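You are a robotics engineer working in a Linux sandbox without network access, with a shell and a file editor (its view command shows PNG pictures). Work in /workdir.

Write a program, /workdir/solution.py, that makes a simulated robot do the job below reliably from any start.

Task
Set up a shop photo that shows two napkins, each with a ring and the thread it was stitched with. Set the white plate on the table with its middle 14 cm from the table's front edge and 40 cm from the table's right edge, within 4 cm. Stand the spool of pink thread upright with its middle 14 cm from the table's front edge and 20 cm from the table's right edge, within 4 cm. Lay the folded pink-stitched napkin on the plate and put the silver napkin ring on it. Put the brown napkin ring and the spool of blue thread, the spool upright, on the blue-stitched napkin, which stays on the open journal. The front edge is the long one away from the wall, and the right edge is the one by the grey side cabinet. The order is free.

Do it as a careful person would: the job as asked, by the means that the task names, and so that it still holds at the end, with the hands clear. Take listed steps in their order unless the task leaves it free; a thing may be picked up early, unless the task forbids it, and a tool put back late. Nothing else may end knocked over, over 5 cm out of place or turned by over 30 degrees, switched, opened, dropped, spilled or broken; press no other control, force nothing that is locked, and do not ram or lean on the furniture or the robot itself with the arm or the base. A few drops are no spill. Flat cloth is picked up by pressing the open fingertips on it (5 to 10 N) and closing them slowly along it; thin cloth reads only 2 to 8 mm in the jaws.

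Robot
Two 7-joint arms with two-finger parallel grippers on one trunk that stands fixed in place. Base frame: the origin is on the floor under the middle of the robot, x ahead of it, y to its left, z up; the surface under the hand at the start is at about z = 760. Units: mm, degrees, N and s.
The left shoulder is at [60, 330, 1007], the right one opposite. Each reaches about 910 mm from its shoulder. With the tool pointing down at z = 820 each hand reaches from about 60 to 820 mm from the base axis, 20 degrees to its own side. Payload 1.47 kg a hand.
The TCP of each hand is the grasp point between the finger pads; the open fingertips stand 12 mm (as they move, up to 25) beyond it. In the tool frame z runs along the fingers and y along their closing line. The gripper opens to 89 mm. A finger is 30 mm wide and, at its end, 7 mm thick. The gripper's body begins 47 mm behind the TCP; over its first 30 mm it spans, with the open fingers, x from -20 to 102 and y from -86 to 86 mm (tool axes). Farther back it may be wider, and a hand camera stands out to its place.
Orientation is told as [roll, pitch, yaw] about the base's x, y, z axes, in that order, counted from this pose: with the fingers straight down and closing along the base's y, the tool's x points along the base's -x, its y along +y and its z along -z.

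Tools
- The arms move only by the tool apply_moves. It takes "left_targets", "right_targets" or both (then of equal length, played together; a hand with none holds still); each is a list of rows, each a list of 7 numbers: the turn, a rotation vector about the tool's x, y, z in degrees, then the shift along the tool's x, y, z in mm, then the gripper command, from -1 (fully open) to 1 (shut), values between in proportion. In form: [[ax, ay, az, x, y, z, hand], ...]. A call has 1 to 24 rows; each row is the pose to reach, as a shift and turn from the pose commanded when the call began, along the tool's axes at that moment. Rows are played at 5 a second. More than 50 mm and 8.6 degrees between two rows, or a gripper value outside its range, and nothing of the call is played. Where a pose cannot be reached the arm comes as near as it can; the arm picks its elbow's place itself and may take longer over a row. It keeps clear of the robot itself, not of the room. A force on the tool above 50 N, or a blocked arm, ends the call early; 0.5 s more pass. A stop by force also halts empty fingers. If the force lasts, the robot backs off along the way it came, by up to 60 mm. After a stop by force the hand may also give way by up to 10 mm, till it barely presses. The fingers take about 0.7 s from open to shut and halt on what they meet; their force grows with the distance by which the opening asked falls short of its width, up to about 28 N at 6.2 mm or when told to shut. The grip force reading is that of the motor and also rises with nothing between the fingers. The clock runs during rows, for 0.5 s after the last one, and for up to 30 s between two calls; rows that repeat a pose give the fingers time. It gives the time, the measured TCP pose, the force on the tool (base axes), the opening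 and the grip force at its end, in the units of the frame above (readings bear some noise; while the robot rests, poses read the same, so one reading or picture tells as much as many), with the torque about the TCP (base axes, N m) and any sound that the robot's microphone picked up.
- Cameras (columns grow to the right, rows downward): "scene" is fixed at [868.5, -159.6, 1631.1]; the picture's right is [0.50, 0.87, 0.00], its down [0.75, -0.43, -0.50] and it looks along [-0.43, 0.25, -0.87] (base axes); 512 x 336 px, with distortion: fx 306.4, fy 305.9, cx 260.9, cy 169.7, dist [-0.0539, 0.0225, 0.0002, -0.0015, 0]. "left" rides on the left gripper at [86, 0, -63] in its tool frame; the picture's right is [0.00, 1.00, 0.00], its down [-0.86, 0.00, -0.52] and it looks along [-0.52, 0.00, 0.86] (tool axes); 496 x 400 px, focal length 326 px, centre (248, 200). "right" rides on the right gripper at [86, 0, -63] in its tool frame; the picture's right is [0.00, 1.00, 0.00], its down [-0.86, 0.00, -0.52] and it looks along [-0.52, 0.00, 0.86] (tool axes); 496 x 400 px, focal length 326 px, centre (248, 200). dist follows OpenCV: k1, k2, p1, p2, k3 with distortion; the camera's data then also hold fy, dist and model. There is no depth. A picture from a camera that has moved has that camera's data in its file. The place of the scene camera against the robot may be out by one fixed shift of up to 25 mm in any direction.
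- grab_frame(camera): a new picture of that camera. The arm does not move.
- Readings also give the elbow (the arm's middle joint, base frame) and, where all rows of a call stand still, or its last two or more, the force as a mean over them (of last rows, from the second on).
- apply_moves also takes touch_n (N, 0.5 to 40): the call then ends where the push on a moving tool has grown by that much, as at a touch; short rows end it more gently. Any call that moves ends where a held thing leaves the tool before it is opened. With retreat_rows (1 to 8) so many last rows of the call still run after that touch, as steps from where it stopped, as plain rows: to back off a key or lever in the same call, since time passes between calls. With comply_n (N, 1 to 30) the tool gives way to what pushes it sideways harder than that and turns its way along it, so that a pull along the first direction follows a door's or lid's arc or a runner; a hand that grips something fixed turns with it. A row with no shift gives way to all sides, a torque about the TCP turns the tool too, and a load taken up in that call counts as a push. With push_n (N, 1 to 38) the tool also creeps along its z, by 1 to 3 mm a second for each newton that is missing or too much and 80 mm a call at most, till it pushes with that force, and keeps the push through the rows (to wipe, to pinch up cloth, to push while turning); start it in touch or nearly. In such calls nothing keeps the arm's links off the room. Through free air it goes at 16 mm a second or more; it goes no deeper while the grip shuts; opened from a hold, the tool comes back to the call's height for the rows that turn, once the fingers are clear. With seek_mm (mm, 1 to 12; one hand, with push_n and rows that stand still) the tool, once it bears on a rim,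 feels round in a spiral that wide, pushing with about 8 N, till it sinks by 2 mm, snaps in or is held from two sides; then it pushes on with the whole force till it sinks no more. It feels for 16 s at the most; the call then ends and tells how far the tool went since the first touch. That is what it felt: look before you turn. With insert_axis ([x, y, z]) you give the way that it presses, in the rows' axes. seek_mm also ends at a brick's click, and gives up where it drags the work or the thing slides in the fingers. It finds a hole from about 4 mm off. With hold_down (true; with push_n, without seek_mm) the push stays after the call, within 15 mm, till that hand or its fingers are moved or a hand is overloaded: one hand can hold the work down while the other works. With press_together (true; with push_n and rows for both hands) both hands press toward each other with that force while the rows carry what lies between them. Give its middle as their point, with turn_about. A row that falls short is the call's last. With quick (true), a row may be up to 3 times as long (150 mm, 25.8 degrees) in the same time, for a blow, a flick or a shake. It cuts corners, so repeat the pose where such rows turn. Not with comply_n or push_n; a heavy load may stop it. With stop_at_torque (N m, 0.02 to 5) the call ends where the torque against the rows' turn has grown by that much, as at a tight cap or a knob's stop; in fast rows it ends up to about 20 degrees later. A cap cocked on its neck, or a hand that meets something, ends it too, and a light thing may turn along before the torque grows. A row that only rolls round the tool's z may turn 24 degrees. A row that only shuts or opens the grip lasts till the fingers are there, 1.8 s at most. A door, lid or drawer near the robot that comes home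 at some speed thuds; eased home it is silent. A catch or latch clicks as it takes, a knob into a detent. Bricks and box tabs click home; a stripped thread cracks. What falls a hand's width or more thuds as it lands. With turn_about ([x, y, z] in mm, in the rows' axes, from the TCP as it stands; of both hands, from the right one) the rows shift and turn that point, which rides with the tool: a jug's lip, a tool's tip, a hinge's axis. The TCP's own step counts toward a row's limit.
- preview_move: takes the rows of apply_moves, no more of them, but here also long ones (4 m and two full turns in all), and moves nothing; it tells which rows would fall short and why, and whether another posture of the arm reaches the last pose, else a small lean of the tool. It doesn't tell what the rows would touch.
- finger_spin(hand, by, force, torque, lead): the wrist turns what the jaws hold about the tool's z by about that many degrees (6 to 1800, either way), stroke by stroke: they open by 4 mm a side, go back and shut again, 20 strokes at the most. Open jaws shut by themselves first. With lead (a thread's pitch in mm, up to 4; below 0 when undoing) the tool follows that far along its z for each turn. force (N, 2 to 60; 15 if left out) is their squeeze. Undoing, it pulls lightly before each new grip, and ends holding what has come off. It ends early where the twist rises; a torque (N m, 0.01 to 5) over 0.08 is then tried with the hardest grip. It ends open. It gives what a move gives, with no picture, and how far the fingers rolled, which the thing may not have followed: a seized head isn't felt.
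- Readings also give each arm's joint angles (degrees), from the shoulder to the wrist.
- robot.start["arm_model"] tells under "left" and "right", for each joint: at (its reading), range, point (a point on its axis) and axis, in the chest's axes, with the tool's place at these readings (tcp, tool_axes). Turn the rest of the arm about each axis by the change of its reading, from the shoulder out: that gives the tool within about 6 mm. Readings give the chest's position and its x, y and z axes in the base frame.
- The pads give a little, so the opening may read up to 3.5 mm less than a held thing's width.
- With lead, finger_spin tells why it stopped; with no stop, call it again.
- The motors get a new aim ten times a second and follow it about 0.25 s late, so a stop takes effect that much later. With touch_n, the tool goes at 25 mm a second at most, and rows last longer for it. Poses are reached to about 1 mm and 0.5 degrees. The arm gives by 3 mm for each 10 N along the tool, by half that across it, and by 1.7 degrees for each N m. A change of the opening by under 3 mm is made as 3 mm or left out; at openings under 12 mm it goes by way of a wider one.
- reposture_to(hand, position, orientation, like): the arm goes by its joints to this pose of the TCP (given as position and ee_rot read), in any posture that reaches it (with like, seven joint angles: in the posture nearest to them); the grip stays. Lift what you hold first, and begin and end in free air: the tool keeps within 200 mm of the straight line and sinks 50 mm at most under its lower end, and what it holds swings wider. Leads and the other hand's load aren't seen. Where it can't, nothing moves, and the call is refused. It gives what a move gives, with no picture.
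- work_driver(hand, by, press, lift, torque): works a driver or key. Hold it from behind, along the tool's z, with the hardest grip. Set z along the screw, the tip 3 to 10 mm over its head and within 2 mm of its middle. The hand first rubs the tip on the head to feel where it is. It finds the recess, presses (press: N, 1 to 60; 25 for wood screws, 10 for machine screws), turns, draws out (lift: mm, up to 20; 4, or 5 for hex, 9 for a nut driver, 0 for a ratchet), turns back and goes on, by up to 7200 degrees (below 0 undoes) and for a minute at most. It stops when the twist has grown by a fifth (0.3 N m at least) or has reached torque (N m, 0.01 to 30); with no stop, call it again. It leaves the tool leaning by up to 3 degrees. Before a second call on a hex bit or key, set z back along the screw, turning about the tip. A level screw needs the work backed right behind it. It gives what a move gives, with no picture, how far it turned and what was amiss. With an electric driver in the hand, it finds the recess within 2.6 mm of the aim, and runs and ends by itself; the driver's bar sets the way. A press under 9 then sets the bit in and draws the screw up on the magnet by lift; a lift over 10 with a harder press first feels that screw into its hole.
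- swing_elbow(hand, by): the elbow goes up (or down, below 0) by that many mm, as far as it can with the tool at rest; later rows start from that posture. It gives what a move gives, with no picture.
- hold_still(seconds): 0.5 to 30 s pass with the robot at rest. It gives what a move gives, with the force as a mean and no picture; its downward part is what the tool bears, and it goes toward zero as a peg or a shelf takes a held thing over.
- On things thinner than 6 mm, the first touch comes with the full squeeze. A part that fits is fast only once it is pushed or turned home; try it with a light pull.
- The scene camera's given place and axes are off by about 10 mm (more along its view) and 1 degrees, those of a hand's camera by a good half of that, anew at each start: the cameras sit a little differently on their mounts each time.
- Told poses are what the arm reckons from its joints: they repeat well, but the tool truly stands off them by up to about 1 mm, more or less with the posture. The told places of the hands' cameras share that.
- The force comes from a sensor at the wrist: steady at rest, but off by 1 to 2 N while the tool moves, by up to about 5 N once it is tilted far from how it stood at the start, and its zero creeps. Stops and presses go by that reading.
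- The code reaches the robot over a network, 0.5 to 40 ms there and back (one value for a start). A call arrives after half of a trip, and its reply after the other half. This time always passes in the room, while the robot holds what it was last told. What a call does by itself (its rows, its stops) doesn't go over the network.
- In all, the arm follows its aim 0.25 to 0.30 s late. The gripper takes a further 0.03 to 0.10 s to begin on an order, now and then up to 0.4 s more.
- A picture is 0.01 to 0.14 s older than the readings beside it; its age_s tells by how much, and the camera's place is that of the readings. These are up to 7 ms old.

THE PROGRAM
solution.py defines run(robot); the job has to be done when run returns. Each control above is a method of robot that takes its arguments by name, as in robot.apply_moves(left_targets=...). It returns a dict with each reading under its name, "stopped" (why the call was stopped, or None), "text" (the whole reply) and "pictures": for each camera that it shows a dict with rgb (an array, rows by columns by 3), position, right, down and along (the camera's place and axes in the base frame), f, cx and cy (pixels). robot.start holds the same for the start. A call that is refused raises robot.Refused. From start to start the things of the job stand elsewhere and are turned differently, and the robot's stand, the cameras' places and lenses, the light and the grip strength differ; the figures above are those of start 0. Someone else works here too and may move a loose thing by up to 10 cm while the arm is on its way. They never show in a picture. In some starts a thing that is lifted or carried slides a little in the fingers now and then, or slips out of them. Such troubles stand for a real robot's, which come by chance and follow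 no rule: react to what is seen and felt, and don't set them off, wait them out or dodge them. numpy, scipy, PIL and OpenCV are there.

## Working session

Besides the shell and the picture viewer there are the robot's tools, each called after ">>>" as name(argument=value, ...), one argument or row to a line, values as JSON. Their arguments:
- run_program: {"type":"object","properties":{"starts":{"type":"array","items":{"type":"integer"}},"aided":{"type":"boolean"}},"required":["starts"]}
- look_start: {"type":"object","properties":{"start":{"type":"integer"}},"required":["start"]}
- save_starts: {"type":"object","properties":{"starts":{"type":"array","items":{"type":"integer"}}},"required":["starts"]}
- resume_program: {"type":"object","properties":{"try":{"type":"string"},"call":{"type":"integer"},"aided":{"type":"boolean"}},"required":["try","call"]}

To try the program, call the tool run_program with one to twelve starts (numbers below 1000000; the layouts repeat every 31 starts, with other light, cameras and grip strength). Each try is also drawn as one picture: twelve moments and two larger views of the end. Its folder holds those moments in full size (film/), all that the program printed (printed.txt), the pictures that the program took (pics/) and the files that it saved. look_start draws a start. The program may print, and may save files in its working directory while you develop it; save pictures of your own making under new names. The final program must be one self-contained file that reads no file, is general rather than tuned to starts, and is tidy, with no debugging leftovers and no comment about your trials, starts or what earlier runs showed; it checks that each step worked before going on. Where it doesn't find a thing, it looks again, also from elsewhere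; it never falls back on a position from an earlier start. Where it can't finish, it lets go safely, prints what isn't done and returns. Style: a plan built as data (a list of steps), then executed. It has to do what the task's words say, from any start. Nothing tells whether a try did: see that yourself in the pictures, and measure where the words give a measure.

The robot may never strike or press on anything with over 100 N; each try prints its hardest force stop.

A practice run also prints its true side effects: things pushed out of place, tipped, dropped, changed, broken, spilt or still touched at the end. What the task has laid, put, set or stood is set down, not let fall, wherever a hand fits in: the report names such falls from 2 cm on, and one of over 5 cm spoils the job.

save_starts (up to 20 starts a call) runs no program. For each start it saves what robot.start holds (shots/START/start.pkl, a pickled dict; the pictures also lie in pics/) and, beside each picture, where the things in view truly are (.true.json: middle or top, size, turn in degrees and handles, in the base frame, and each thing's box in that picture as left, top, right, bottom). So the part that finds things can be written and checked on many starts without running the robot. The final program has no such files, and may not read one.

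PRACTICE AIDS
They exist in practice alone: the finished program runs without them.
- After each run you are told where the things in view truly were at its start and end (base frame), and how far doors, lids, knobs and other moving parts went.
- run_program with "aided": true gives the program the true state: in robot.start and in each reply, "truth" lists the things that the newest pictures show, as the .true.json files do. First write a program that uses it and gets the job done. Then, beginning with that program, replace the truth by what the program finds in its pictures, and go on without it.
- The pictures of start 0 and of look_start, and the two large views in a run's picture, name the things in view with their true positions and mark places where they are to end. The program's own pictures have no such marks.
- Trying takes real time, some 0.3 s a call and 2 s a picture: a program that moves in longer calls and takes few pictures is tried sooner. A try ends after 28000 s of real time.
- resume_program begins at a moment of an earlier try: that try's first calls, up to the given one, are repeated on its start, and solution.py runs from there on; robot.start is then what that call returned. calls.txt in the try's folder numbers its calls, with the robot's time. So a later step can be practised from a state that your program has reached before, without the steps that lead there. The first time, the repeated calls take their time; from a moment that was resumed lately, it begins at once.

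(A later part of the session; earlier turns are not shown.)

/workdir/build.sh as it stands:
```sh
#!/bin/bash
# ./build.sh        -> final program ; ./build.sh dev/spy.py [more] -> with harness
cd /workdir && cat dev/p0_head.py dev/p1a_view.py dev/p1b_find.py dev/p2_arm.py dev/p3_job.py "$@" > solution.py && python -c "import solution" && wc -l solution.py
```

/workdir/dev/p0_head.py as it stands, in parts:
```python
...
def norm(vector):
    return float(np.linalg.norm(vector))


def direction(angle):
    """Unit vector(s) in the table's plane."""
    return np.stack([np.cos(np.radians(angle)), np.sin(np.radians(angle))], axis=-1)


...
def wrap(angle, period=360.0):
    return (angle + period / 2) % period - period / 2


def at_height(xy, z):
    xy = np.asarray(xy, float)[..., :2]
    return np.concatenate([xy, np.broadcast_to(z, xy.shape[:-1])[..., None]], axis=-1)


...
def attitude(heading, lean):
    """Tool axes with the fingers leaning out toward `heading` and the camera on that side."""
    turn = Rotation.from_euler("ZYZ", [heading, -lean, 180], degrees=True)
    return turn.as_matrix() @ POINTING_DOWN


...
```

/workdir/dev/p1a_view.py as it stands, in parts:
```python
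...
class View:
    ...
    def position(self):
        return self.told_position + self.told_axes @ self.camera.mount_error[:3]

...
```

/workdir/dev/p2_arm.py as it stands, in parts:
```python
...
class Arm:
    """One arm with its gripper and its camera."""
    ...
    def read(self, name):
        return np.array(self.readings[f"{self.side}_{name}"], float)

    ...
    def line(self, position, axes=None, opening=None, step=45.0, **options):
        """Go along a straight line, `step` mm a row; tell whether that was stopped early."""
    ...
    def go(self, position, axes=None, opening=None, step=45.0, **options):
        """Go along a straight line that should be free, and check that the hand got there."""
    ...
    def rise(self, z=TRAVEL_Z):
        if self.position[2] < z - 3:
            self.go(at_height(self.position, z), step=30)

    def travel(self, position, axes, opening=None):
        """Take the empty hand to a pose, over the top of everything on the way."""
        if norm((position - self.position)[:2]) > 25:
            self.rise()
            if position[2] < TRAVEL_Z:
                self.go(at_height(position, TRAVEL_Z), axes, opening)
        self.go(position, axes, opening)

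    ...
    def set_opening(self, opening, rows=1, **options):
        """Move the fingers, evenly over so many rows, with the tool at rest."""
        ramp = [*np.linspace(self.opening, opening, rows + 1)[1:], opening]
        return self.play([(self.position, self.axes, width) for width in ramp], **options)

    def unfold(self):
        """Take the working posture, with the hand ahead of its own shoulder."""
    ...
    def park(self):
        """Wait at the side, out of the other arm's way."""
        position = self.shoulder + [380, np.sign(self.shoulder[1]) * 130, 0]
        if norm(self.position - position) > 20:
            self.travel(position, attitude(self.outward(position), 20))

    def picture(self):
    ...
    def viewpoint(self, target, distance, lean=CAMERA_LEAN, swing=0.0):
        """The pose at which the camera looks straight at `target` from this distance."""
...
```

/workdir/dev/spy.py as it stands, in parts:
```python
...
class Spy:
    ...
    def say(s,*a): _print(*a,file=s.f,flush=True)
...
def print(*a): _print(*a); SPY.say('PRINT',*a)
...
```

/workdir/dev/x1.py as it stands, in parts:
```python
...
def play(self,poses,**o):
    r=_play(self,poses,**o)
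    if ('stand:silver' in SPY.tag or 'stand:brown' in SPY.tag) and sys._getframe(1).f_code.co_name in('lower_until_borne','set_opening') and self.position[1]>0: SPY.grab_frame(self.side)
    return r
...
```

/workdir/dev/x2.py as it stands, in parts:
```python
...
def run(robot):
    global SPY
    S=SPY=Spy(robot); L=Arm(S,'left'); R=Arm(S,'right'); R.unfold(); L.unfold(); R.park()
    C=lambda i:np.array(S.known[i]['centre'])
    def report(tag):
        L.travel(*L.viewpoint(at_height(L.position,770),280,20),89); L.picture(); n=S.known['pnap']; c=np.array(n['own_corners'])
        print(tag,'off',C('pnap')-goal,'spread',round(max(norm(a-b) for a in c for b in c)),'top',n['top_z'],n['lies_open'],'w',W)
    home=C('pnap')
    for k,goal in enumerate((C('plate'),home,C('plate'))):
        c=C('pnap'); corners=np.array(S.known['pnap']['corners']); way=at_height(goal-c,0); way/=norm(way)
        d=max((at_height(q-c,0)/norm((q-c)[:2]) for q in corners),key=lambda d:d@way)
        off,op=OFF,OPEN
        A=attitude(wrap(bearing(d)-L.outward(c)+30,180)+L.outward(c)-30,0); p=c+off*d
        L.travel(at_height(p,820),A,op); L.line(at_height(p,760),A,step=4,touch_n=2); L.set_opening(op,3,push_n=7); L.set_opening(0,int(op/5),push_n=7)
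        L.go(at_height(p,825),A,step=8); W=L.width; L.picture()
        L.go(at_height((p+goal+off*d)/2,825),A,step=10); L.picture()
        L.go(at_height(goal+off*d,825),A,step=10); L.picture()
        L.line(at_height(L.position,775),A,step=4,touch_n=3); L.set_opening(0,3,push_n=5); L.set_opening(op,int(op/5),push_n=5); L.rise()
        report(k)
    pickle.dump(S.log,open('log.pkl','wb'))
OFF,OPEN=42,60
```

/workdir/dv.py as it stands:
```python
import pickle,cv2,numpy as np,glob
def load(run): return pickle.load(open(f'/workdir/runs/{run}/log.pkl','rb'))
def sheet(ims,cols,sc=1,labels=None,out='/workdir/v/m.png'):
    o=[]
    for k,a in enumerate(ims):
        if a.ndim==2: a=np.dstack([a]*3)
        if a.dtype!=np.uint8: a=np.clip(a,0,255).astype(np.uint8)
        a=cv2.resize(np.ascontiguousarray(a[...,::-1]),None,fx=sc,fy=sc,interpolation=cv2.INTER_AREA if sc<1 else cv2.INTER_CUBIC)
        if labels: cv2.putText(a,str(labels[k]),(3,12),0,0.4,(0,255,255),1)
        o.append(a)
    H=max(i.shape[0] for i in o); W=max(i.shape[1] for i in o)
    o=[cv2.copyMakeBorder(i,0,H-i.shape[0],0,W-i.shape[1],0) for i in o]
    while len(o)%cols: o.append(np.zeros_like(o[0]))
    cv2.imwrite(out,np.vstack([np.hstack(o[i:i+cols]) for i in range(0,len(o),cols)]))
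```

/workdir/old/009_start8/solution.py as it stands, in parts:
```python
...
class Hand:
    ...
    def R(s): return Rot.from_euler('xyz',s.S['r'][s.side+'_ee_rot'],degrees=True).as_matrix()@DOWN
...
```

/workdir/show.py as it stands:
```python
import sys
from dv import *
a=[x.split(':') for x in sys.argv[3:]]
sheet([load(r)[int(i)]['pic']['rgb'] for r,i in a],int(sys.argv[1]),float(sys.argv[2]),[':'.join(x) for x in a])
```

>>> run_program(
  starts=[14,15],
  aided=true,
)

```text
start 14: the program ran to its end; ended at 240 s after 76 calls; force stops 0; side effects: none; picture: runs/014_start14/film.png
truly, at the start (base frame, mm): white plate middle [318.0, 33.0, 768.0], turned 2.0 degrees; table front strip top [345.0, 580.0, 760.0], turned -90.0 degrees; thread spool middle [546.0, -158.0, 783.0], turned -91.0 degrees; thread spool middle [762.0, -137.0, 783.0], turned -139.0 degrees; blue stitched napkin middle [766.0, 93.0, 785.0], its own corners [[850.0, 68.0, 783.0], [848.0, 74.0, 785.0], [844.0, 71.0, 786.0], [845.0, 69.0, 786.0]], 27% lying open; napkin ring middle [392.0, -130.0, 774.0], turned 156.0 degrees; pink stitched napkin middle [345.0, 460.0, 762.0], its own corners [[258.0, 460.0, 761.0], [261.0, 455.0, 762.0], [263.0, 458.0, 763.0], [262.0, 461.0, 763.0]], 27% lying open; napkin ring middle [307.0, -144.0, 774.0], turned -138.0 degrees; right clip lever middle [564.0, 20.0, 788.0], turned to -1.3 degrees (shut -29.0, open 20.0); binder clip middle [552.0, 11.0, 780.0], turned -52.0 degrees; left clip lever middle [562.0, 398.0, 788.0], turned to -1.4 degrees (shut -29.0, open 20.0)
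truly, at the end (base frame, mm): white plate middle [318.0, 33.0, 768.0], turned 2.0 degrees; table front strip top [345.0, 580.0, 760.0], turned -90.0 degrees; thread spool middle [546.0, -158.0, 783.0], turned -91.0 degrees; thread spool middle [762.0, -137.0, 783.0], turned -139.0 degrees; blue stitched napkin middle [766.0, 93.0, 785.0], its own corners [[850.0, 68.0, 783.0], [848.0, 74.0, 785.0], [844.0, 71.0, 786.0], [845.0, 69.0, 786.0]], 27% lying open; napkin ring middle [392.0, -130.0, 774.0], turned 156.0 degrees; pink stitched napkin middle [317.0, 32.0, 784.0], its own corners [[264.0, 60.0, 766.0], [261.0, 33.0, 766.0], [263.0, 41.0, 767.0], [258.0, 41.0, 767.0]], 9% lying open; napkin ring middle [307.0, -144.0, 774.0], turned -138.0 degrees; right clip lever middle [564.0, 20.0, 788.0], turned to -1.3 degrees (shut -29.0, open 20.0); binder clip middle [552.0, 11.0, 780.0], turned -52.0 degrees
truly, parts that move: right clip lever turns from -29 (shut) to 20 (open) degrees: -1.3 at the start, -1.3 to -1.3 on the way, -1.3 at the end; left clip lever turns from -29 (shut) to 20 (open) degrees: -1.4 at the start, -1.4 to -1.4 on the way, -1.4 at the end; napkin box lid turns from 0 (shut) to 150 (open) degrees: -0 at the start, -0 to -0 on the way, -0 at the end; journal cover turns from 180 (shut) to 0 (open) degrees: -0 at the start, -0 to -0 on the way, -0 at the end
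heading -45
0 off [-3. -3.  3.] spread 18 top 786.0 0.25 w 7.2 low 794.0
1 off [-5. -5.  5.] spread 20 top 782.0 0.21 w 7.9 low 805.0
2 off [-4. -2.  8.] spread 21 top 796.0 0.16 w 7.6 low 811.0
3 off [-3.  0. 17.] spread 27 top 799.0 0.09 w 8.4 low 815.0
4 off [-1. -1. 16.] spread 27 top 805.0 0.09 w 7.2 low 817.0

start 15: the program ran to its end; ended at 206 s after 76 calls; force stops 0; side effects: none; picture: runs/014_start15/film.png
truly, at the start (base frame, mm): white plate middle [442.0, 91.0, 768.0], turned 28.0 degrees; table front strip top [445.0, 580.0, 760.0], turned -90.0 degrees; thread spool middle [610.0, -136.0, 783.0], turned -18.0 degrees; thread spool middle [701.0, -144.0, 783.0], turned 151.0 degrees; blue stitched napkin middle [866.0, 93.0, 785.0], its own corners [[950.0, 68.0, 783.0], [948.0, 74.0, 785.0], [944.0, 71.0, 786.0], [945.0, 69.0, 786.0]], 27% lying open; napkin ring middle [551.0, -111.0, 774.0], turned -108.0 degrees; pink stitched napkin middle [445.0, 460.0, 762.0], its own corners [[358.0, 460.0, 761.0], [361.0, 455.0, 762.0], [363.0, 458.0, 763.0], [362.0, 461.0, 763.0]], 27% lying open; napkin ring middle [426.0, -147.0, 774.0], turned 86.0 degrees; right clip lever middle [664.0, 20.0, 788.0], turned to -1.3 degrees (shut -29.0, open 20.0); binder clip middle [652.0, 11.0, 780.0], turned -52.0 degrees; left clip lever middle [662.0, 398.0, 788.0], turned to -1.4 degrees (shut -29.0, open 20.0); binder clip middle [649.0, 406.0, 780.0], turned -123.0 degrees
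truly, at the end (base frame, mm): white plate middle [442.0, 91.0, 768.0], turned 28.0 degrees; table front strip top [445.0, 580.0, 760.0], turned -90.0 degrees; thread spool middle [610.0, -136.0, 783.0], turned -18.0 degrees; thread spool middle [701.0, -144.0, 783.0], turned 151.0 degrees; blue stitched napkin middle [866.0, 93.0, 785.0], its own corners [[950.0, 68.0, 783.0], [948.0, 74.0, 785.0], [944.0, 71.0, 786.0], [945.0, 69.0, 786.0]], 27% lying open; napkin ring middle [551.0, -111.0, 774.0], turned -108.0 degrees; pink stitched napkin middle [441.0, 90.0, 785.0], its own corners [[396.0, 85.0, 766.0], [387.0, 84.0, 766.0], [386.0, 85.0, 766.0], [383.0, 86.0, 766.0]], 10% lying open; napkin ring middle [426.0, -147.0, 774.0], turned 86.0 degrees; right clip lever middle [664.0, 20.0, 788.0], turned to -1.3 degrees (shut -29.0, open 20.0); binder clip middle [652.0, 11.0, 780.0], turned -52.0 degrees; left clip lever middle [662.0, 398.0, 788.0], turned to -1.4 degrees (shut -29.0, open 20.0); binder clip middle [649.0, 406.0, 780.0], turned -123.0 degrees; art journal middle [819.0, 116.0, 775.0], turned -90.0 degrees; stained plastic board middle [827.0, 79.0, 767.0], turned -90.0 degrees
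truly, parts that move: right clip lever turns from -29 (shut) to 20 (open) degrees: -1.3 at the start, -1.3 to -1.3 on the way, -1.3 at the end; left clip lever turns from -29 (shut) to 20 (open) degrees: -1.4 at the start, -1.4 to -1.4 on the way, -1.4 at the end; napkin box lid turns from 0 (shut) to 150 (open) degrees: -0 at the start, -0 to -0 on the way, -0 at the end; journal cover turns from 180 (shut) to 0 (open) degrees: -0 at the start, -0 to -0 on the way, -0 at the end
heading 45
0 off [-6.  6.  5.] spread 5 top 793.0 0.22 w 5.1 low 801.0
1 off [ 5. -6.  9.] spread 5 top 794.0 0.17 w 6.4 low 814.0
2 off [ 0. -3. 18.] spread 5 top 809.0 0.1 w 6.4 low 816.0
3 off [ 1.  1. 18.] spread 11 top 803.0 0.1 w 6.1 low 808.0
4 off [-1. -1. 17.] spread 13 top 808.0 0.1 w 6.1 low 813.0
```

```bash
cd /workdir && python show.py 4 0.7 014_start14:{0,1,3,5} 014_start15:{0,1,3,5}; sed -n 5,22p runs/014_start15/log.txt | cut -c1-130
```

```text
13.5 - left [444.7, 459.6, 894.2] F [0.1, 0.1, 0.2] w 89.0 0.1  
14.7 - left [444.5, 459.0, 820.2] F [-0.1, -0.1, 0.1] w 89.0 0.0  
18.1 - left [445.9, 460.0, 775.4] F [-0.1, 0.1, 1.3] w 89.0 0.1 stopped in row 14 (left hand): the force on the tool changed by as
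19.4 - left [446.1, 460.0, 774.7] F [-1.7, 0.4, 6.5] w 89.0 0.1  
31.4 - left [446.3, 459.8, 788.1] F [-1.1, 0.2, 7.1] w 8.0 14.9  
33.8 - left [444.8, 460.2, 847.3] F [0.1, 0.0, -0.1] w 5.1 26.4  
39.1 - left [441.0, 146.0, 849.3] F [0.0, -0.1, 0.0] w 5.1 27.0  
40.7 - left [441.8, 90.4, 849.8] F [0.1, -0.1, -0.1] w 5.1 27.4  
pic 0 left -
   TRUE pnap [445.0, 460.0, 762.0] -> [442.0, 90.0, 828.0] None 853.0 0.08
44.4 - left [441.8, 90.2, 795.3] F [0.1, -0.1, 1.1] w 5.1 27.2 stopped in row 16 (left hand): the force on the tool changed by as 
45.8 - left [441.7, 90.3, 794.6] F [-0.5, 0.5, 4.4] w 5.1 27.0  
50.4 - left [442.3, 90.9, 780.2] F [-0.2, 0.7, 5.0] w 89.0 1.1  
51.9 - left [440.9, 91.5, 893.3] F [0.0, 0.0, 0.1] w 88.3 0.1  
54.9 - left [436.0, 94.4, 955.9] F [0.4, -0.1, 0.4] w 88.3 0.1  
pic 1 left -
   TRUE pnap [442.0, 90.0, 828.0] -> [436.0, 97.0, 773.0] None 793.0 0.22
PRINT 0 off [-6.  6.  5.] spread 5 top 793.0 0.22 w 5.1 low 801.0
```

View /workdir/v/m.png

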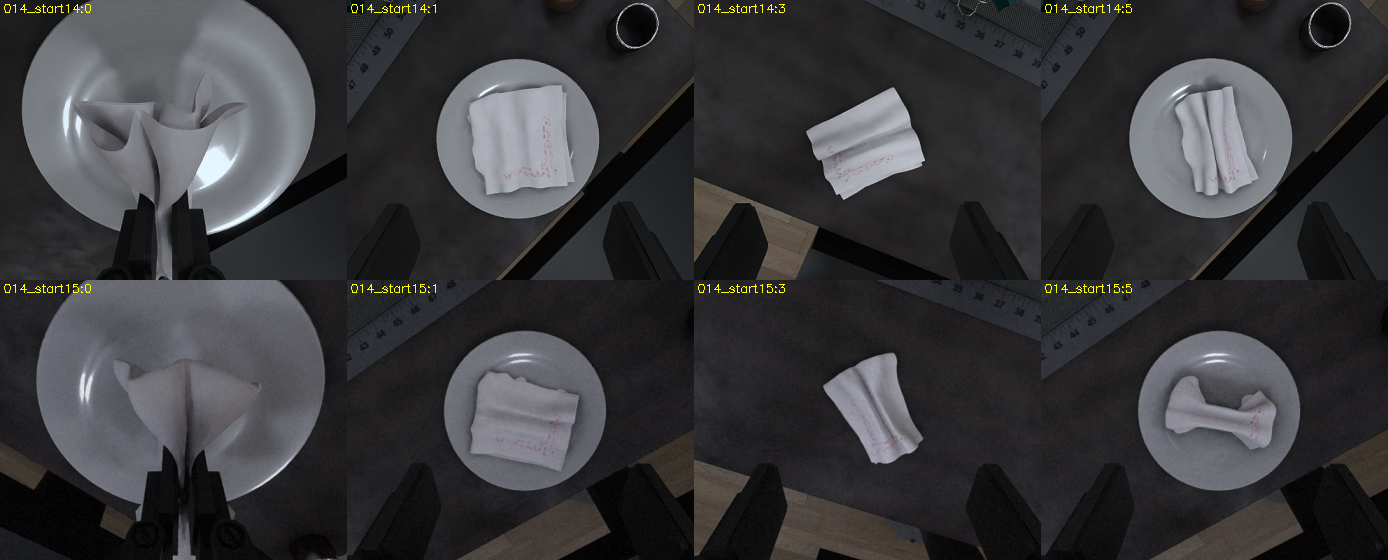

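```bash
cd /workdir && cat > dev/x3.py <<'E'
def run(robot):
    global SPY
    S=SPY=Spy(robot); L=Arm(S,'left'); R=Arm(S,'right'); R.unfold(); L.unfold(); R.park()
    C=lambda i:np.array(S.known[i]['centre'])
    def report(tag):
        L.travel(*L.viewpoint(at_height(goal,770),280,20),89); L.picture(); n=S.known['pnap']; c=np.array(n['own_corners']); o=C('pnap')-goal
        print(tag,'fwd',round(o@d),'side',round(np.cross(d,o)[2]),'spread',round(max(norm(a-b) for a in c for b in c)),'top',n['top_z'],n['lies_open'],'w',W,'low',low)
    home=C('pnap'); H=-45 if C('plate')[0]<360 else 45
    print('edge',H)
    for k,goal in enumerate((C('plate'),home)*2+(C('plate'),)):
        c=C('pnap'); corners=np.array(S.known['pnap']['corners'])
        ang=np.angle(np.sum(np.exp(4j*np.arctan2(*(corners-c)[:,1::-1].T))),deg=True)/4+45
        n=H+wrap(ang-H,90); d=at_height(direction(n),0)
        A=attitude(wrap(n+90,180),0); p=c+OFF*d; op=OPEN
        L.travel(at_height(p,820),A,op); L.line(at_height(p,760),A,step=4,touch_n=2); L.set_opening(op,3,push_n=7); L.set_opening(0,int(op/5),push_n=7)
        L.go(at_height(p-65*d,885),A,step=8); W=L.width
        L.go(at_height(goal-75*d,885),A,step=14); L.picture(); low=np.array(S.known['pnap']['corners']+S.known['pnap']['own_corners'])[:,2].min()
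        L.go(at_height(goal-75*d,865),A,step=6)
        L.go(at_height(goal+5*d,810),A,step=6); L.picture()
        L.line(at_height(L.position,775),A,step=4,touch_n=2)
        z=L.position[2]+2
        L.play([(at_height(L.position,z)+d*w/2,A,w) for w in np.linspace(5,op,8)]); L.rise()
        report(k)
    pickle.dump(S.log,open('log.pkl','wb'))
OFF,OPEN=28,44
E
./build.sh dev/spy.py dev/x3.py
```

```text
1120 solution.py
```

>>> run_program(
  starts=[14,15],
  aided=true,
)

```text
start 14: the program ran to its end; ended at 217 s after 86 calls; force stops 0; side effects: none; picture: runs/015_start14/film.png
truly, at the start (base frame, mm): white plate middle [318.0, 33.0, 768.0], turned 2.0 degrees; table front strip top [345.0, 580.0, 760.0], turned -90.0 degrees; thread spool middle [546.0, -158.0, 783.0], turned -91.0 degrees; thread spool middle [762.0, -137.0, 783.0], turned -139.0 degrees; blue stitched napkin middle [766.0, 93.0, 785.0], its own corners [[850.0, 68.0, 783.0], [848.0, 74.0, 785.0], [844.0, 71.0, 786.0], [845.0, 69.0, 786.0]], 27% lying open; napkin ring middle [392.0, -130.0, 774.0], turned 156.0 degrees; pink stitched napkin middle [345.0, 460.0, 762.0], its own corners [[258.0, 460.0, 761.0], [261.0, 455.0, 762.0], [263.0, 458.0, 763.0], [262.0, 461.0, 763.0]], 27% lying open; napkin ring middle [307.0, -144.0, 774.0], turned -138.0 degrees; right clip lever middle [564.0, 20.0, 788.0], turned to -1.3 degrees (shut -29.0, open 20.0); binder clip middle [552.0, 11.0, 780.0], turned -52.0 degrees; left clip lever middle [562.0, 398.0, 788.0], turned to -1.4 degrees (shut -29.0, open 20.0)
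truly, at the end (base frame, mm): white plate middle [318.0, 33.0, 768.0], turned 2.0 degrees; table front strip top [345.0, 580.0, 760.0], turned -90.0 degrees; thread spool middle [546.0, -158.0, 783.0], turned -91.0 degrees; thread spool middle [762.0, -137.0, 783.0], turned -139.0 degrees; blue stitched napkin middle [766.0, 93.0, 785.0], its own corners [[850.0, 68.0, 783.0], [848.0, 74.0, 785.0], [844.0, 71.0, 786.0], [845.0, 69.0, 786.0]], 27% lying open; napkin ring middle [392.0, -130.0, 774.0], turned 156.0 degrees; pink stitched napkin middle [318.0, 33.0, 775.0], its own corners [[240.0, 40.0, 772.0], [241.0, 29.0, 772.0], [243.0, 28.0, 772.0], [243.0, 35.0, 773.0]], 20% lying open; napkin ring middle [307.0, -144.0, 774.0], turned -138.0 degrees; right clip lever middle [564.0, 20.0, 788.0], turned to -1.3 degrees (shut -29.0, open 20.0); binder clip middle [552.0, 11.0, 780.0], turned -52.0 degrees
truly, parts that move: right clip lever turns from -29 (shut) to 20 (open) degrees: -1.3 at the start, -1.3 to -1.3 on the way, -1.3 at the end; left clip lever turns from -29 (shut) to 20 (open) degrees: -1.4 at the start, -1.4 to -1.4 on the way, -1.4 at the end; napkin box lid turns from 0 (shut) to 150 (open) degrees: -0 at the start, -0 to -0 on the way, -0 at the end; journal cover turns from 180 (shut) to 0 (open) degrees: -0 at the start, -0 to -0 on the way, -0 at the end
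edge -45
0 fwd -11 side 3 spread 18 top 786.0 0.25 w 4.0 low 771.0
1 fwd -6 side 0 spread 21 top 788.0 0.22 w 5.5 low 778.0
2 fwd -7 side 0 spread 11 top 798.0 0.2 w 4.0 low 787.0
3 fwd -8 side 1 spread 21 top 792.0 0.21 w 7.2 low 775.0
4 fwd 0 side 0 spread 12 top 800.0 0.2 w 4.0 low 787.0

start 15: the program ran to its end; ended at 210 s after 91 calls; force stops 0; side effects: none; picture: runs/015_start15/film.png
truly, at the start (base frame, mm): white plate middle [442.0, 91.0, 768.0], turned 28.0 degrees; table front strip top [445.0, 580.0, 760.0], turned -90.0 degrees; thread spool middle [610.0, -136.0, 783.0], turned -18.0 degrees; thread spool middle [701.0, -144.0, 783.0], turned 151.0 degrees; blue stitched napkin middle [866.0, 93.0, 785.0], its own corners [[950.0, 68.0, 783.0], [948.0, 74.0, 785.0], [944.0, 71.0, 786.0], [945.0, 69.0, 786.0]], 27% lying open; napkin ring middle [551.0, -111.0, 774.0], turned -108.0 degrees; pink stitched napkin middle [445.0, 460.0, 762.0], its own corners [[358.0, 460.0, 761.0], [361.0, 455.0, 762.0], [363.0, 458.0, 763.0], [362.0, 461.0, 763.0]], 27% lying open; napkin ring middle [426.0, -147.0, 774.0], turned 86.0 degrees; right clip lever middle [664.0, 20.0, 788.0], turned to -1.3 degrees (shut -29.0, open 20.0); binder clip middle [652.0, 11.0, 780.0], turned -52.0 degrees; left clip lever middle [662.0, 398.0, 788.0], turned to -1.4 degrees (shut -29.0, open 20.0); binder clip middle [649.0, 406.0, 780.0], turned -123.0 degrees
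truly, at the end (base frame, mm): white plate middle [442.0, 91.0, 768.0], turned 28.0 degrees; table front strip top [445.0, 580.0, 760.0], turned -90.0 degrees; thread spool middle [610.0, -136.0, 783.0], turned -18.0 degrees; thread spool middle [701.0, -144.0, 783.0], turned 151.0 degrees; blue stitched napkin middle [866.0, 93.0, 785.0], its own corners [[950.0, 68.0, 783.0], [948.0, 74.0, 785.0], [944.0, 71.0, 786.0], [945.0, 69.0, 786.0]], 27% lying open; napkin ring middle [551.0, -111.0, 774.0], turned -108.0 degrees; pink stitched napkin middle [440.0, 85.0, 773.0], its own corners [[362.0, 78.0, 773.0], [363.0, 78.0, 774.0], [366.0, 79.0, 774.0], [364.0, 79.0, 775.0]], 19% lying open; napkin ring middle [426.0, -147.0, 774.0], turned 86.0 degrees; right clip lever middle [664.0, 20.0, 788.0], turned to -1.3 degrees (shut -29.0, open 20.0); binder clip middle [652.0, 11.0, 780.0], turned -52.0 degrees; left clip lever middle [662.0, 398.0, 788.0], turned to -1.4 degrees (shut -29.0, open 20.0); binder clip middle [649.0, 406.0, 780.0], turned -123.0 degrees; art journal middle [819.0, 116.0, 775.0], turned -90.0 degrees; stained plastic board middle [827.0, 79.0, 767.0], turned -90.0 degrees
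truly, parts that move: right clip lever turns from -29 (shut) to 20 (open) degrees: -1.3 at the start, -1.3 to -1.3 on the way, -1.3 at the end; left clip lever turns from -29 (shut) to 20 (open) degrees: -1.4 at the start, -1.4 to -1.4 on the way, -1.4 at the end; napkin box lid turns from 0 (shut) to 150 (open) degrees: -0 at the start, -0 to -0 on the way, -0 at the end; journal cover turns from 180 (shut) to 0 (open) degrees: -0 at the start, -0 to -0 on the way, -0 at the end
edge 45
0 fwd -7 side 0 spread 8 top 788.0 0.24 w 3.5 low 777.0
1 fwd -3 side 2 spread 10 top 789.0 0.21 w 4.8 low 787.0
2 fwd -10 side -1 spread 10 top 796.0 0.21 w 4.5 low 787.0
3 fwd 0 side -1 spread 7 top 793.0 0.18 w 4.5 low 795.0
4 fwd -6 side -2 spread 4 top 795.0 0.19 w 6.4 low 795.0
```

```bash
cd /workdir && python show.py 4 0.7 015_start14:{0,1,2,5} 015_start15:{0,1,2,5}
```

```text
(no output)
```

View /workdir/v/m.png

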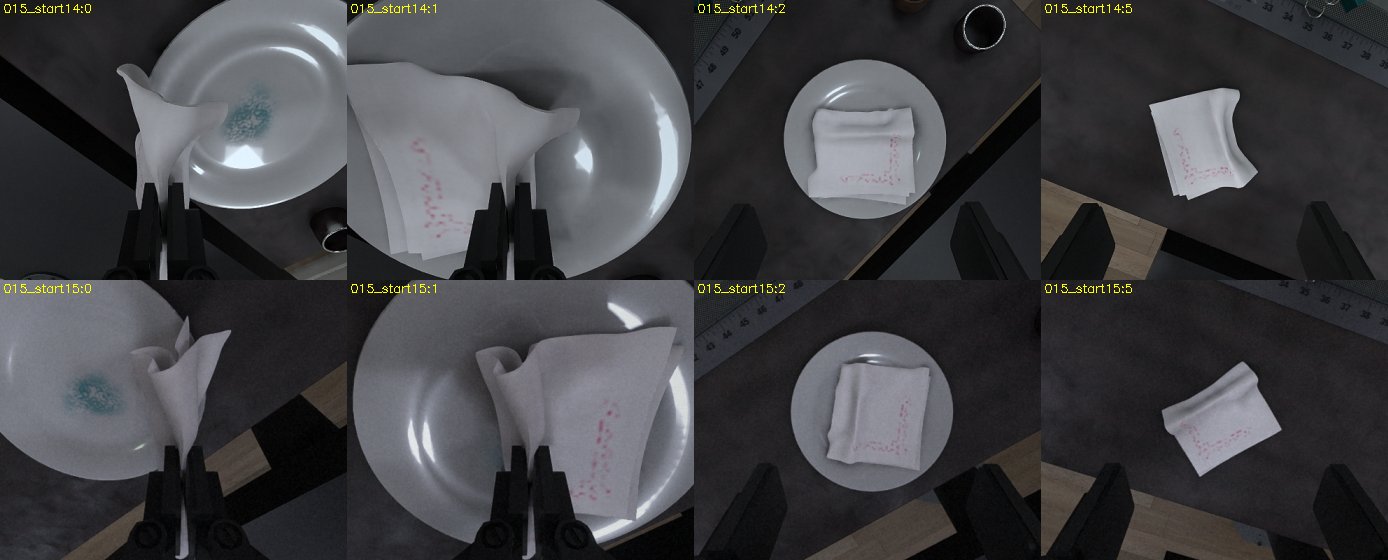

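```bash
cd /workdir && python - <<'E'
s=open('dev/x3.py').read()
s=s.replace("H=-45 if C('plate')[0]<360 else 45","H=45; OFF,OPEN=(28,44) if C('plate')[0]<360 else (33,32)")
s=s.replace("print('edge',H)","print('edge',H,OFF,OPEN)")
s=s.replace("goal+5*d,810","goal+8*d,810")
s=s.replace('''        z=L.position[2]+2
        L.play([(at_height(L.position,z)+d*w/2,A,w) for w in np.linspace(5,op,8)]); L.rise()
''','''        L.set_opening(0,3,push_n=5)
        L.play([(L.position+d*w/2,A,w) for w in np.linspace(0,op+12,16)],push_n=5); L.picture(); L.rise()
''')
s=s.replace("L.go(at_height(goal-75*d,885),A,step=14); L.picture();","L.go(at_height(goal-75*d,885),A,step=14);")
open('dev/x3.py','w').write(s)
E
./build.sh dev/spy.py dev/x3.py
```

```text
1120 solution.py
```

>>> run_program(
  starts=[14,15],
  aided=true,
)

```text
start 14: the program ran to its end; ended at 226 s after 91 calls; force stops 0; side effects: none; picture: runs/016_start14/film.png
truly, at the start (base frame, mm): white plate middle [318.0, 33.0, 768.0], turned 2.0 degrees; table front strip top [345.0, 580.0, 760.0], turned -90.0 degrees; thread spool middle [546.0, -158.0, 783.0], turned -91.0 degrees; thread spool middle [762.0, -137.0, 783.0], turned -139.0 degrees; blue stitched napkin middle [766.0, 93.0, 785.0], its own corners [[850.0, 68.0, 783.0], [848.0, 74.0, 785.0], [844.0, 71.0, 786.0], [845.0, 69.0, 786.0]], 27% lying open; napkin ring middle [392.0, -130.0, 774.0], turned 156.0 degrees; pink stitched napkin middle [345.0, 460.0, 762.0], its own corners [[258.0, 460.0, 761.0], [261.0, 455.0, 762.0], [263.0, 458.0, 763.0], [262.0, 461.0, 763.0]], 27% lying open; napkin ring middle [307.0, -144.0, 774.0], turned -138.0 degrees; right clip lever middle [564.0, 20.0, 788.0],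 turned to -1.3 degrees (shut -29.0, open 20.0); binder clip middle [552.0, 11.0, 780.0], turned -52.0 degrees; left clip lever middle [562.0, 398.0, 788.0], turned to -1.4 degrees (shut -29.0, open 20.0)
truly, at the end (base frame, mm): white plate middle [318.0, 33.0, 768.0], turned 2.0 degrees; table front strip top [345.0, 580.0, 760.0], turned -90.0 degrees; thread spool middle [546.0, -158.0, 783.0], turned -91.0 degrees; thread spool middle [762.0, -137.0, 783.0], turned -139.0 degrees; blue stitched napkin middle [766.0, 93.0, 785.0], its own corners [[850.0, 68.0, 783.0], [848.0, 74.0, 785.0], [844.0, 71.0, 786.0], [845.0, 69.0, 786.0]], 27% lying open; napkin ring middle [392.0, -130.0, 774.0], turned 156.0 degrees; pink stitched napkin middle [315.0, 30.0, 775.0], its own corners [[252.0, 43.0, 768.0], [223.0, 18.0, 778.0], [259.0, 48.0, 771.0], [262.0, 57.0, 770.0]], 21% lying open; napkin ring middle [307.0, -144.0, 774.0], turned -138.0 degrees; right clip lever middle [564.0, 20.0, 788.0], turned to -1.3 degrees (shut -29.0, open 20.0); binder clip middle [552.0, 11.0, 780.0], turned -52.0 degrees
truly, parts that move: right clip lever turns from -29 (shut) to 20 (open) degrees: -1.3 at the start, -1.3 to -1.3 on the way, -1.3 at the end; left clip lever turns from -29 (shut) to 20 (open) degrees: -1.4 at the start, -1.4 to -1.4 on the way, -1.4 at the end; napkin box lid turns from 0 (shut) to 150 (open) degrees: -0 at the start, -0 to -0 on the way, -0 at the end; journal cover turns from 180 (shut) to 0 (open) degrees: -0 at the start, -0 to -0 on the way, -0 at the end
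edge 45 28 44
0 fwd -15 side -1 spread 70 top 790.0 0.2 w 7.6 low 761.0
1 fwd -19 side -3 spread 53 top 780.0 0.28 w 7.2 low 768.0
2 fwd 2 side 6 spread 57 top 793.0 0.21 w 7.6 low 761.0
3 fwd -10 side -2 spread 63 top 788.0 0.24 w 7.6 low 770.0
4 fwd -4 side 0 spread 56 top 799.0 0.21 w 4.0 low 760.0

start 15: the program ran to its end; ended at 221 s after 97 calls; force stops 0; side effects: none; picture: runs/016_start15/film.png
truly, at the start (base frame, mm): white plate middle [442.0, 91.0, 768.0], turned 28.0 degrees; table front strip top [445.0, 580.0, 760.0], turned -90.0 degrees; thread spool middle [610.0, -136.0, 783.0], turned -18.0 degrees; thread spool middle [701.0, -144.0, 783.0], turned 151.0 degrees; blue stitched napkin middle [866.0, 93.0, 785.0], its own corners [[950.0, 68.0, 783.0], [948.0, 74.0, 785.0], [944.0, 71.0, 786.0], [945.0, 69.0, 786.0]], 27% lying open; napkin ring middle [551.0, -111.0, 774.0], turned -108.0 degrees; pink stitched napkin middle [445.0, 460.0, 762.0], its own corners [[358.0, 460.0, 761.0], [361.0, 455.0, 762.0], [363.0, 458.0, 763.0], [362.0, 461.0, 763.0]], 27% lying open; napkin ring middle [426.0, -147.0, 774.0], turned 86.0 degrees; right clip lever middle [664.0, 20.0, 788.0], turned to -1.3 degrees (shut -29.0, open 20.0); binder clip middle [652.0, 11.0, 780.0], turned -52.0 degrees; left clip lever middle [662.0, 398.0, 788.0], turned to -1.4 degrees (shut -29.0, open 20.0); binder clip middle [649.0, 406.0, 780.0], turned -123.0 degrees
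truly, at the end (base frame, mm): white plate middle [442.0, 91.0, 768.0], turned 28.0 degrees; table front strip top [445.0, 580.0, 760.0], turned -90.0 degrees; thread spool middle [610.0, -136.0, 783.0], turned -18.0 degrees; thread spool middle [701.0, -144.0, 783.0], turned 151.0 degrees; blue stitched napkin middle [866.0, 93.0, 785.0], its own corners [[950.0, 68.0, 783.0], [948.0, 74.0, 785.0], [944.0, 71.0, 786.0], [945.0, 69.0, 786.0]], 27% lying open; napkin ring middle [551.0, -111.0, 774.0], turned -108.0 degrees; pink stitched napkin middle [440.0, 100.0, 775.0], its own corners [[354.0, 109.0, 776.0], [501.0, 87.0, 766.0], [344.0, 107.0, 778.0], [404.0, 185.0, 780.0]], 33% lying open; napkin ring middle [426.0, -147.0, 774.0], turned 86.0 degrees; right clip lever middle [664.0, 20.0, 788.0], turned to -1.3 degrees (shut -29.0, open 20.0); binder clip middle [652.0, 11.0, 780.0], turned -52.0 degrees; left clip lever middle [662.0, 398.0, 788.0], turned to -1.4 degrees (shut -29.0, open 20.0); binder clip middle [649.0, 406.0, 780.0], turned -123.0 degrees; art journal middle [819.0, 116.0, 775.0], turned -90.0 degrees; stained plastic board middle [827.0, 79.0, 767.0], turned -90.0 degrees
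truly, parts that move: right clip lever turns from -29 (shut) to 20 (open) degrees: -1.3 at the start, -1.3 to -1.3 on the way, -1.3 at the end; left clip lever turns from -29 (shut) to 20 (open) degrees: -1.4 at the start, -1.4 to -1.4 on the way, -1.4 at the end; napkin box lid turns from 0 (shut) to 150 (open) degrees: -0 at the start, -0 to -0 on the way, -0 at the end; journal cover turns from 180 (shut) to 0 (open) degrees: -0 at the start, -0 to -0 on the way, -0 at the end
edge 45 33 32
0 fwd -22 side 7 spread 71 top 808.0 0.19 w 7.7 low 761.0
1 fwd -64 side -25 spread 189 top 797.0 0.34 w 1.9 low 766.0
2 fwd -6 side 2 spread 183 top 796.0 0.34 w 2.6 low 761.0
3 fwd -67 side -9 spread 275 top 784.0 0.46 w 1.6 low 767.0
4 fwd 7 side 5 spread 159 top 797.0 0.33 w 2.6 low 761.0
```

```bash
cd /workdir && python show.py 4 0.7 016_start14:{0,1,2,5} 016_start15:{0,1,2,5}; sed -n 6,20p runs/016_start14/log.txt | cut -c1-110; sed -n 7,11p runs/016_start15/log.txt | cut -c1-110;  sed -n 7,11p runs/015_start15/log.txt | cut -c1-110
```

```text
14.9 - left [364.2, 479.8, 820.3] F [0.3, -0.1, 0.4] w 43.6 0.0  
17.6 - left [364.9, 479.9, 787.8] F [-0.1, 0.2, 1.8] w 43.6 0.2 stopped in row 11 (left hand): the force on th
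19.0 - left [364.8, 480.1, 786.8] F [0.6, -0.5, 6.6] w 43.9 0.7  
26.4 - left [364.9, 480.0, 787.8] F [-0.8, -0.5, 7.9] w 7.9 6.6  
30.1 - left [319.2, 433.9, 882.6] F [0.1, 0.0, 0.1] w 7.6 6.3  
35.5 - left [281.0, 117.5, 883.5] F [0.0, 0.1, 0.2] w 7.6 5.9  
38.3 - left [265.3, -20.7, 885.5] F [0.1, 0.2, 0.1] w 7.6 6.2  
39.9 - left [265.6, -20.7, 864.9] F [0.2, 0.4, 0.3] w 7.6 5.7  
44.1 - left [323.8, 38.9, 809.4] F [-0.3, -0.2, 0.4] w 7.6 5.7  
pic 0 left -
   TRUE pnap [345.0, 460.0, 762.0] -> [305.0, 19.0, 774.0] None 800.0 0.18
45.9 - left [323.2, 37.7, 795.6] F [0.6, -0.2, 1.6] w 7.6 6.0 stopped in row 6 (left hand): the force on the t
47.3 - left [323.4, 38.3, 794.7] F [-0.1, -0.5, 4.6] w 7.6 6.0  
51.1 - left [342.4, 58.5, 791.2] F [-1.4, -1.1, 3.5] w 56.4 0.0  
pic 1 left -
17.2 - left [469.1, 483.4, 788.4] F [-0.4, 0.0, 1.5] w 31.7 0.1 stopped in row 10 (left hand): the force on th
18.6 - left [469.3, 484.0, 787.3] F [-1.2, 0.4, 7.3] w 32.0 1.0  
25.5 - left [469.2, 483.5, 787.1] F [-1.4, -0.7, 8.0] w 7.7 11.6  
29.3 - left [421.8, 438.0, 881.3] F [0.2, -0.2, 0.0] w 7.7 10.3  
30.3 - left [422.2, 436.6, 884.5] F [0.0, -0.1, -0.2] w 7.7 11.3  
17.4 - left [465.5, 480.1, 787.5] F [-0.2, -0.1, 1.1] w 43.5 0.5 stopped in row 11 (left hand): the force on t
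18.7 - left [465.7, 480.4, 786.5] F [-0.2, 0.3, 6.8] w 44.2 1.0  
27.3 - left [466.2, 480.6, 787.6] F [0.7, 0.0, 5.9] w 6.4 6.0  
31.1 - left [417.9, 433.0, 881.3] F [0.1, -0.1, 0.0] w 3.5 26.2  
32.0 - left [419.0, 433.3, 885.4] F [0.0, 0.0, -0.1] w 3.5 26.9  
```

View /workdir/v/m.png

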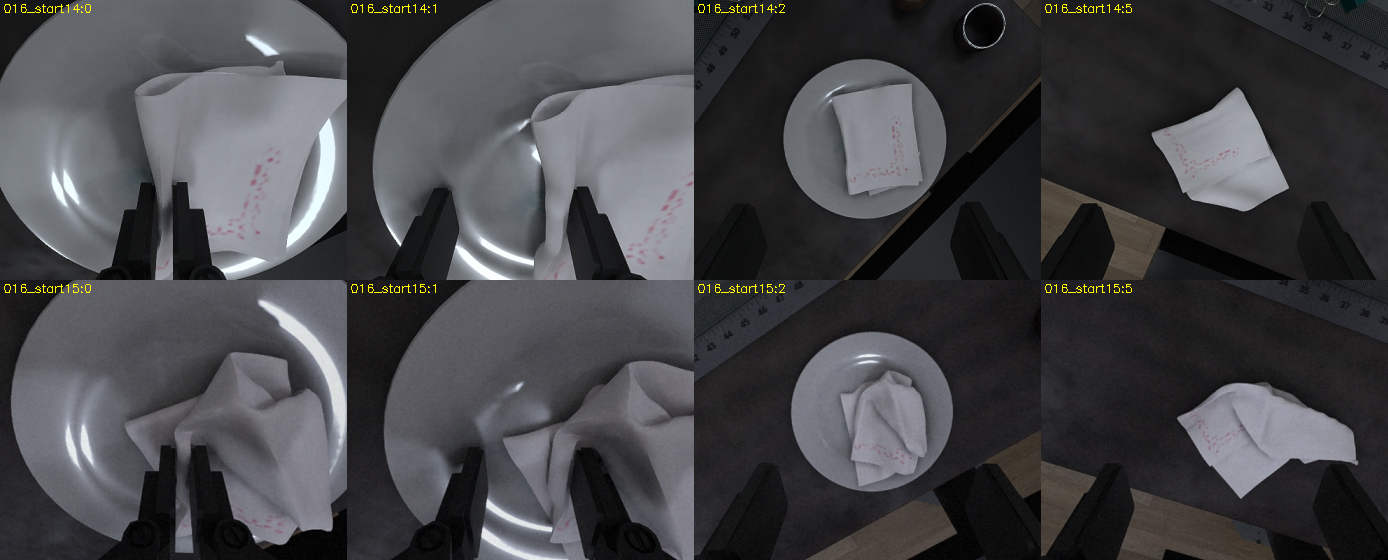

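```bash
cd /workdir && cat > dev/x3.py <<'E'
def run(robot):
    global SPY
    S=SPY=Spy(robot); L=Arm(S,'left'); R=Arm(S,'right'); R.unfold(); L.unfold(); R.park()
    C=lambda i:np.array(S.known[i]['centre'])
    def state():
        L.picture(); n=S.known['pnap']; c=np.array(n['own_corners']); o=C('pnap')-goal
        return f"off {o[0]:.0f},{o[1]:.0f} spread {max(norm(a-b) for a in c for b in c):.0f} top {n['top_z']:.0f} {n['lies_open']}"
    home=C('pnap'); H=-90
    for k,goal in enumerate((C('plate'),home)*2):
        c=C('pnap'); corners=np.array(S.known['pnap']['corners'])
        ang=np.angle(np.sum(np.exp(4j*np.arctan2(*(corners-c)[:,1::-1].T))),deg=True)/4
        A=attitude(H+wrap(ang-H,90),0); p=c; op=89
        L.travel(at_height(p,820),A,op); L.line(at_height(p,760),A,step=4,touch_n=2); L.set_opening(op,3,push_n=7); L.set_opening(0,int(op/5),push_n=7)
        L.go(at_height(p,860),A,step=8); W=L.width
        L.go(at_height(goal,860),A,step=14); L.picture(); n=S.known['pnap']
        if k==0: S.say('HANG',(np.array(n['corners']+n['own_corners'])-L.position).round().tolist())
        L.line(at_height(L.position,775),A,step=4,touch_n=3); L.set_opening(0,3,push_n=5); L.set_opening(op,int(op/5),push_n=5); L.rise(850)
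        a=state()
        L.set_opening(45); L.line(at_height(L.position,775),A,step=5,touch_n=2); L.set_opening(45,2,push_n=5); L.set_opening(op,9,push_n=5); L.rise(850)
        print(k,'w',W,a,'| smoothed',state())
    pickle.dump(S.log,open('log.pkl','wb'))
E
./build.sh dev/spy.py dev/x3.py
```

```text
1116 solution.py
```

>>> run_program(
  starts=[14,15],
  aided=true,
)

```text
start 14: the program ran to its end; ended at 217 s after 82 calls; force stops 0; side effects: none; picture: runs/017_start14/film.png
truly, at the start (base frame, mm): white plate middle [318.0, 33.0, 768.0], turned 2.0 degrees; table front strip top [345.0, 580.0, 760.0], turned -90.0 degrees; thread spool middle [546.0, -158.0, 783.0], turned -91.0 degrees; thread spool middle [762.0, -137.0, 783.0], turned -139.0 degrees; blue stitched napkin middle [766.0, 93.0, 785.0], its own corners [[850.0, 68.0, 783.0], [848.0, 74.0, 785.0], [844.0, 71.0, 786.0], [845.0, 69.0, 786.0]], 27% lying open; napkin ring middle [392.0, -130.0, 774.0], turned 156.0 degrees; pink stitched napkin middle [345.0, 460.0, 762.0], its own corners [[258.0, 460.0, 761.0], [261.0, 455.0, 762.0], [263.0, 458.0, 763.0], [262.0, 461.0, 763.0]], 27% lying open; napkin ring middle [307.0, -144.0, 774.0], turned -138.0 degrees; right clip lever middle [564.0, 20.0, 788.0], turned to -1.3 degrees (shut -29.0, open 20.0); binder clip middle [552.0, 11.0, 780.0], turned -52.0 degrees; left clip lever middle [562.0, 398.0, 788.0], turned to -1.4 degrees (shut -29.0, open 20.0)
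truly, at the end (base frame, mm): white plate middle [318.0, 33.0, 768.0], turned 3.0 degrees; table front strip top [345.0, 580.0, 760.0], turned -90.0 degrees; thread spool middle [546.0, -158.0, 783.0], turned -91.0 degrees; thread spool middle [762.0, -137.0, 783.0], turned -139.0 degrees; blue stitched napkin middle [766.0, 93.0, 785.0], its own corners [[850.0, 68.0, 783.0], [848.0, 74.0, 785.0], [844.0, 71.0, 786.0], [845.0, 69.0, 786.0]], 27% lying open; napkin ring middle [392.0, -130.0, 774.0], turned 156.0 degrees; pink stitched napkin middle [342.0, 460.0, 763.0], its own corners [[258.0, 459.0, 761.0], [261.0, 453.0, 762.0], [264.0, 459.0, 763.0], [261.0, 462.0, 764.0]], 27% lying open; napkin ring middle [307.0, -144.0, 774.0], turned -138.0 degrees; binder clip middle [549.0, 406.0, 780.0], turned -123.0 degrees; left clip lever middle [562.0, 398.0, 788.0], turned to -1.4 degrees (shut -29.0, open 20.0); ink pencil middle [687.0, 516.0, 768.0], turned -90.0 degrees; ink pencil middle [689.0, 527.0, 768.0], turned -90.0 degrees; ink pencil middle [690.0, 538.0, 768.0], turned -90.0 degrees; ink pencil middle [687.0, 548.0, 768.0], turned -90.0 degrees; ink pencil middle [689.0, 559.0, 768.0], turned -90.0 degrees; ink pencil middle [690.0, 569.0, 768.0], turned -90.0 degrees
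truly, parts that move: right clip lever turns from -29 (shut) to 20 (open) degrees: -1.3 at the start, -1.3 to -1.3 on the way, -1.3 at the end; left clip lever turns from -29 (shut) to 20 (open) degrees: -1.4 at the start, -1.4 to -1.4 on the way, -1.4 at the end; napkin box lid turns from 0 (shut) to 150 (open) degrees: -0 at the start, -0 to -0 on the way, -0 at the end; journal cover turns from 180 (shut) to 0 (open) degrees: -0 at the start, -0 to -0 on the way, -0 at the end
0 w 5.5 off 0,0 spread 9 top 781 0.25 | smoothed off -3,-1 spread 7 top 781 0.26
1 w 6.0 off -2,1 spread 8 top 779 0.24 | smoothed off -4,1 spread 7 top 773 0.26
2 w 6.0 off -1,0 spread 7 top 785 0.23 | smoothed off -4,0 spread 8 top 780 0.26
3 w 6.0 off -1,0 spread 9 top 777 0.24 | smoothed off -3,0 spread 9 top 772 0.27

start 15: the program ran to its end; ended at 208 s after 85 calls; force stops 0; side effects: none; picture: runs/017_start15/film.png
truly, at the start (base frame, mm): white plate middle [442.0, 91.0, 768.0], turned 28.0 degrees; table front strip top [445.0, 580.0, 760.0], turned -90.0 degrees; thread spool middle [610.0, -136.0, 783.0], turned -18.0 degrees; thread spool middle [701.0, -144.0, 783.0], turned 151.0 degrees; blue stitched napkin middle [866.0, 93.0, 785.0], its own corners [[950.0, 68.0, 783.0], [948.0, 74.0, 785.0], [944.0, 71.0, 786.0], [945.0, 69.0, 786.0]], 27% lying open; napkin ring middle [551.0, -111.0, 774.0], turned -108.0 degrees; pink stitched napkin middle [445.0, 460.0, 762.0], its own corners [[358.0, 460.0, 761.0], [361.0, 455.0, 762.0], [363.0, 458.0, 763.0], [362.0, 461.0, 763.0]], 27% lying open; napkin ring middle [426.0, -147.0, 774.0], turned 86.0 degrees; right clip lever middle [664.0, 20.0, 788.0], turned to -1.3 degrees (shut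 -29.0, open 20.0); binder clip middle [652.0, 11.0, 780.0], turned -52.0 degrees; left clip lever middle [662.0, 398.0, 788.0], turned to -1.4 degrees (shut -29.0, open 20.0); binder clip middle [649.0, 406.0, 780.0], turned -123.0 degrees
truly, at the end (base frame, mm): white plate middle [442.0, 91.0, 768.0], turned 28.0 degrees; table front strip top [445.0, 580.0, 760.0], turned -90.0 degrees; thread spool middle [610.0, -136.0, 783.0], turned -18.0 degrees; thread spool middle [701.0, -144.0, 783.0], turned 151.0 degrees; blue stitched napkin middle [866.0, 93.0, 785.0], its own corners [[950.0, 68.0, 783.0], [948.0, 74.0, 785.0], [944.0, 71.0, 786.0], [945.0, 69.0, 786.0]], 27% lying open; napkin ring middle [551.0, -111.0, 774.0], turned -108.0 degrees; pink stitched napkin middle [443.0, 459.0, 763.0], its own corners [[363.0, 474.0, 762.0], [363.0, 460.0, 762.0], [365.0, 464.0, 764.0], [362.0, 466.0, 765.0]], 26% lying open; napkin ring middle [426.0, -147.0, 774.0], turned 86.0 degrees; binder clip middle [649.0, 406.0, 780.0], turned -123.0 degrees; left clip lever middle [662.0, 398.0, 788.0], turned to -1.4 degrees (shut -29.0, open 20.0); ink pencil middle [789.0, 527.0, 768.0], turned -90.0 degrees; ink pencil middle [790.0, 538.0, 768.0], turned -90.0 degrees; ink pencil middle [787.0, 548.0, 768.0], turned -90.0 degrees; ink pencil middle [789.0, 559.0, 768.0], turned -90.0 degrees; ink pencil middle [790.0, 569.0, 768.0], turned -90.0 degrees; ink pencil middle [787.0, 580.0, 768.0], turned -90.0 degrees
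truly, parts that move: right clip lever turns from -29 (shut) to 20 (open) degrees: -1.3 at the start, -1.3 to -1.3 on the way, -1.3 at the end; left clip lever turns from -29 (shut) to 20 (open) degrees: -1.4 at the start, -1.4 to -1.4 on the way, -1.4 at the end; napkin box lid turns from 0 (shut) to 150 (open) degrees: -0 at the start, -0 to -0 on the way, -0 at the end; journal cover turns from 180 (shut) to 0 (open) degrees: -0 at the start, -0 to -0 on the way, -0 at the end
0 w 4.8 off -3,1 spread 26 top 789 0.23 | smoothed off -5,1 spread 18 top 786 0.25
1 w 4.5 off 1,0 spread 20 top 783 0.24 | smoothed off -3,0 spread 16 top 776 0.26
2 w 3.8 off -2,0 spread 19 top 783 0.25 | smoothed off -6,1 spread 17 top 781 0.26
3 w 4.8 off -1,-1 spread 15 top 782 0.23 | smoothed off -2,-1 spread 14 top 774 0.26
```

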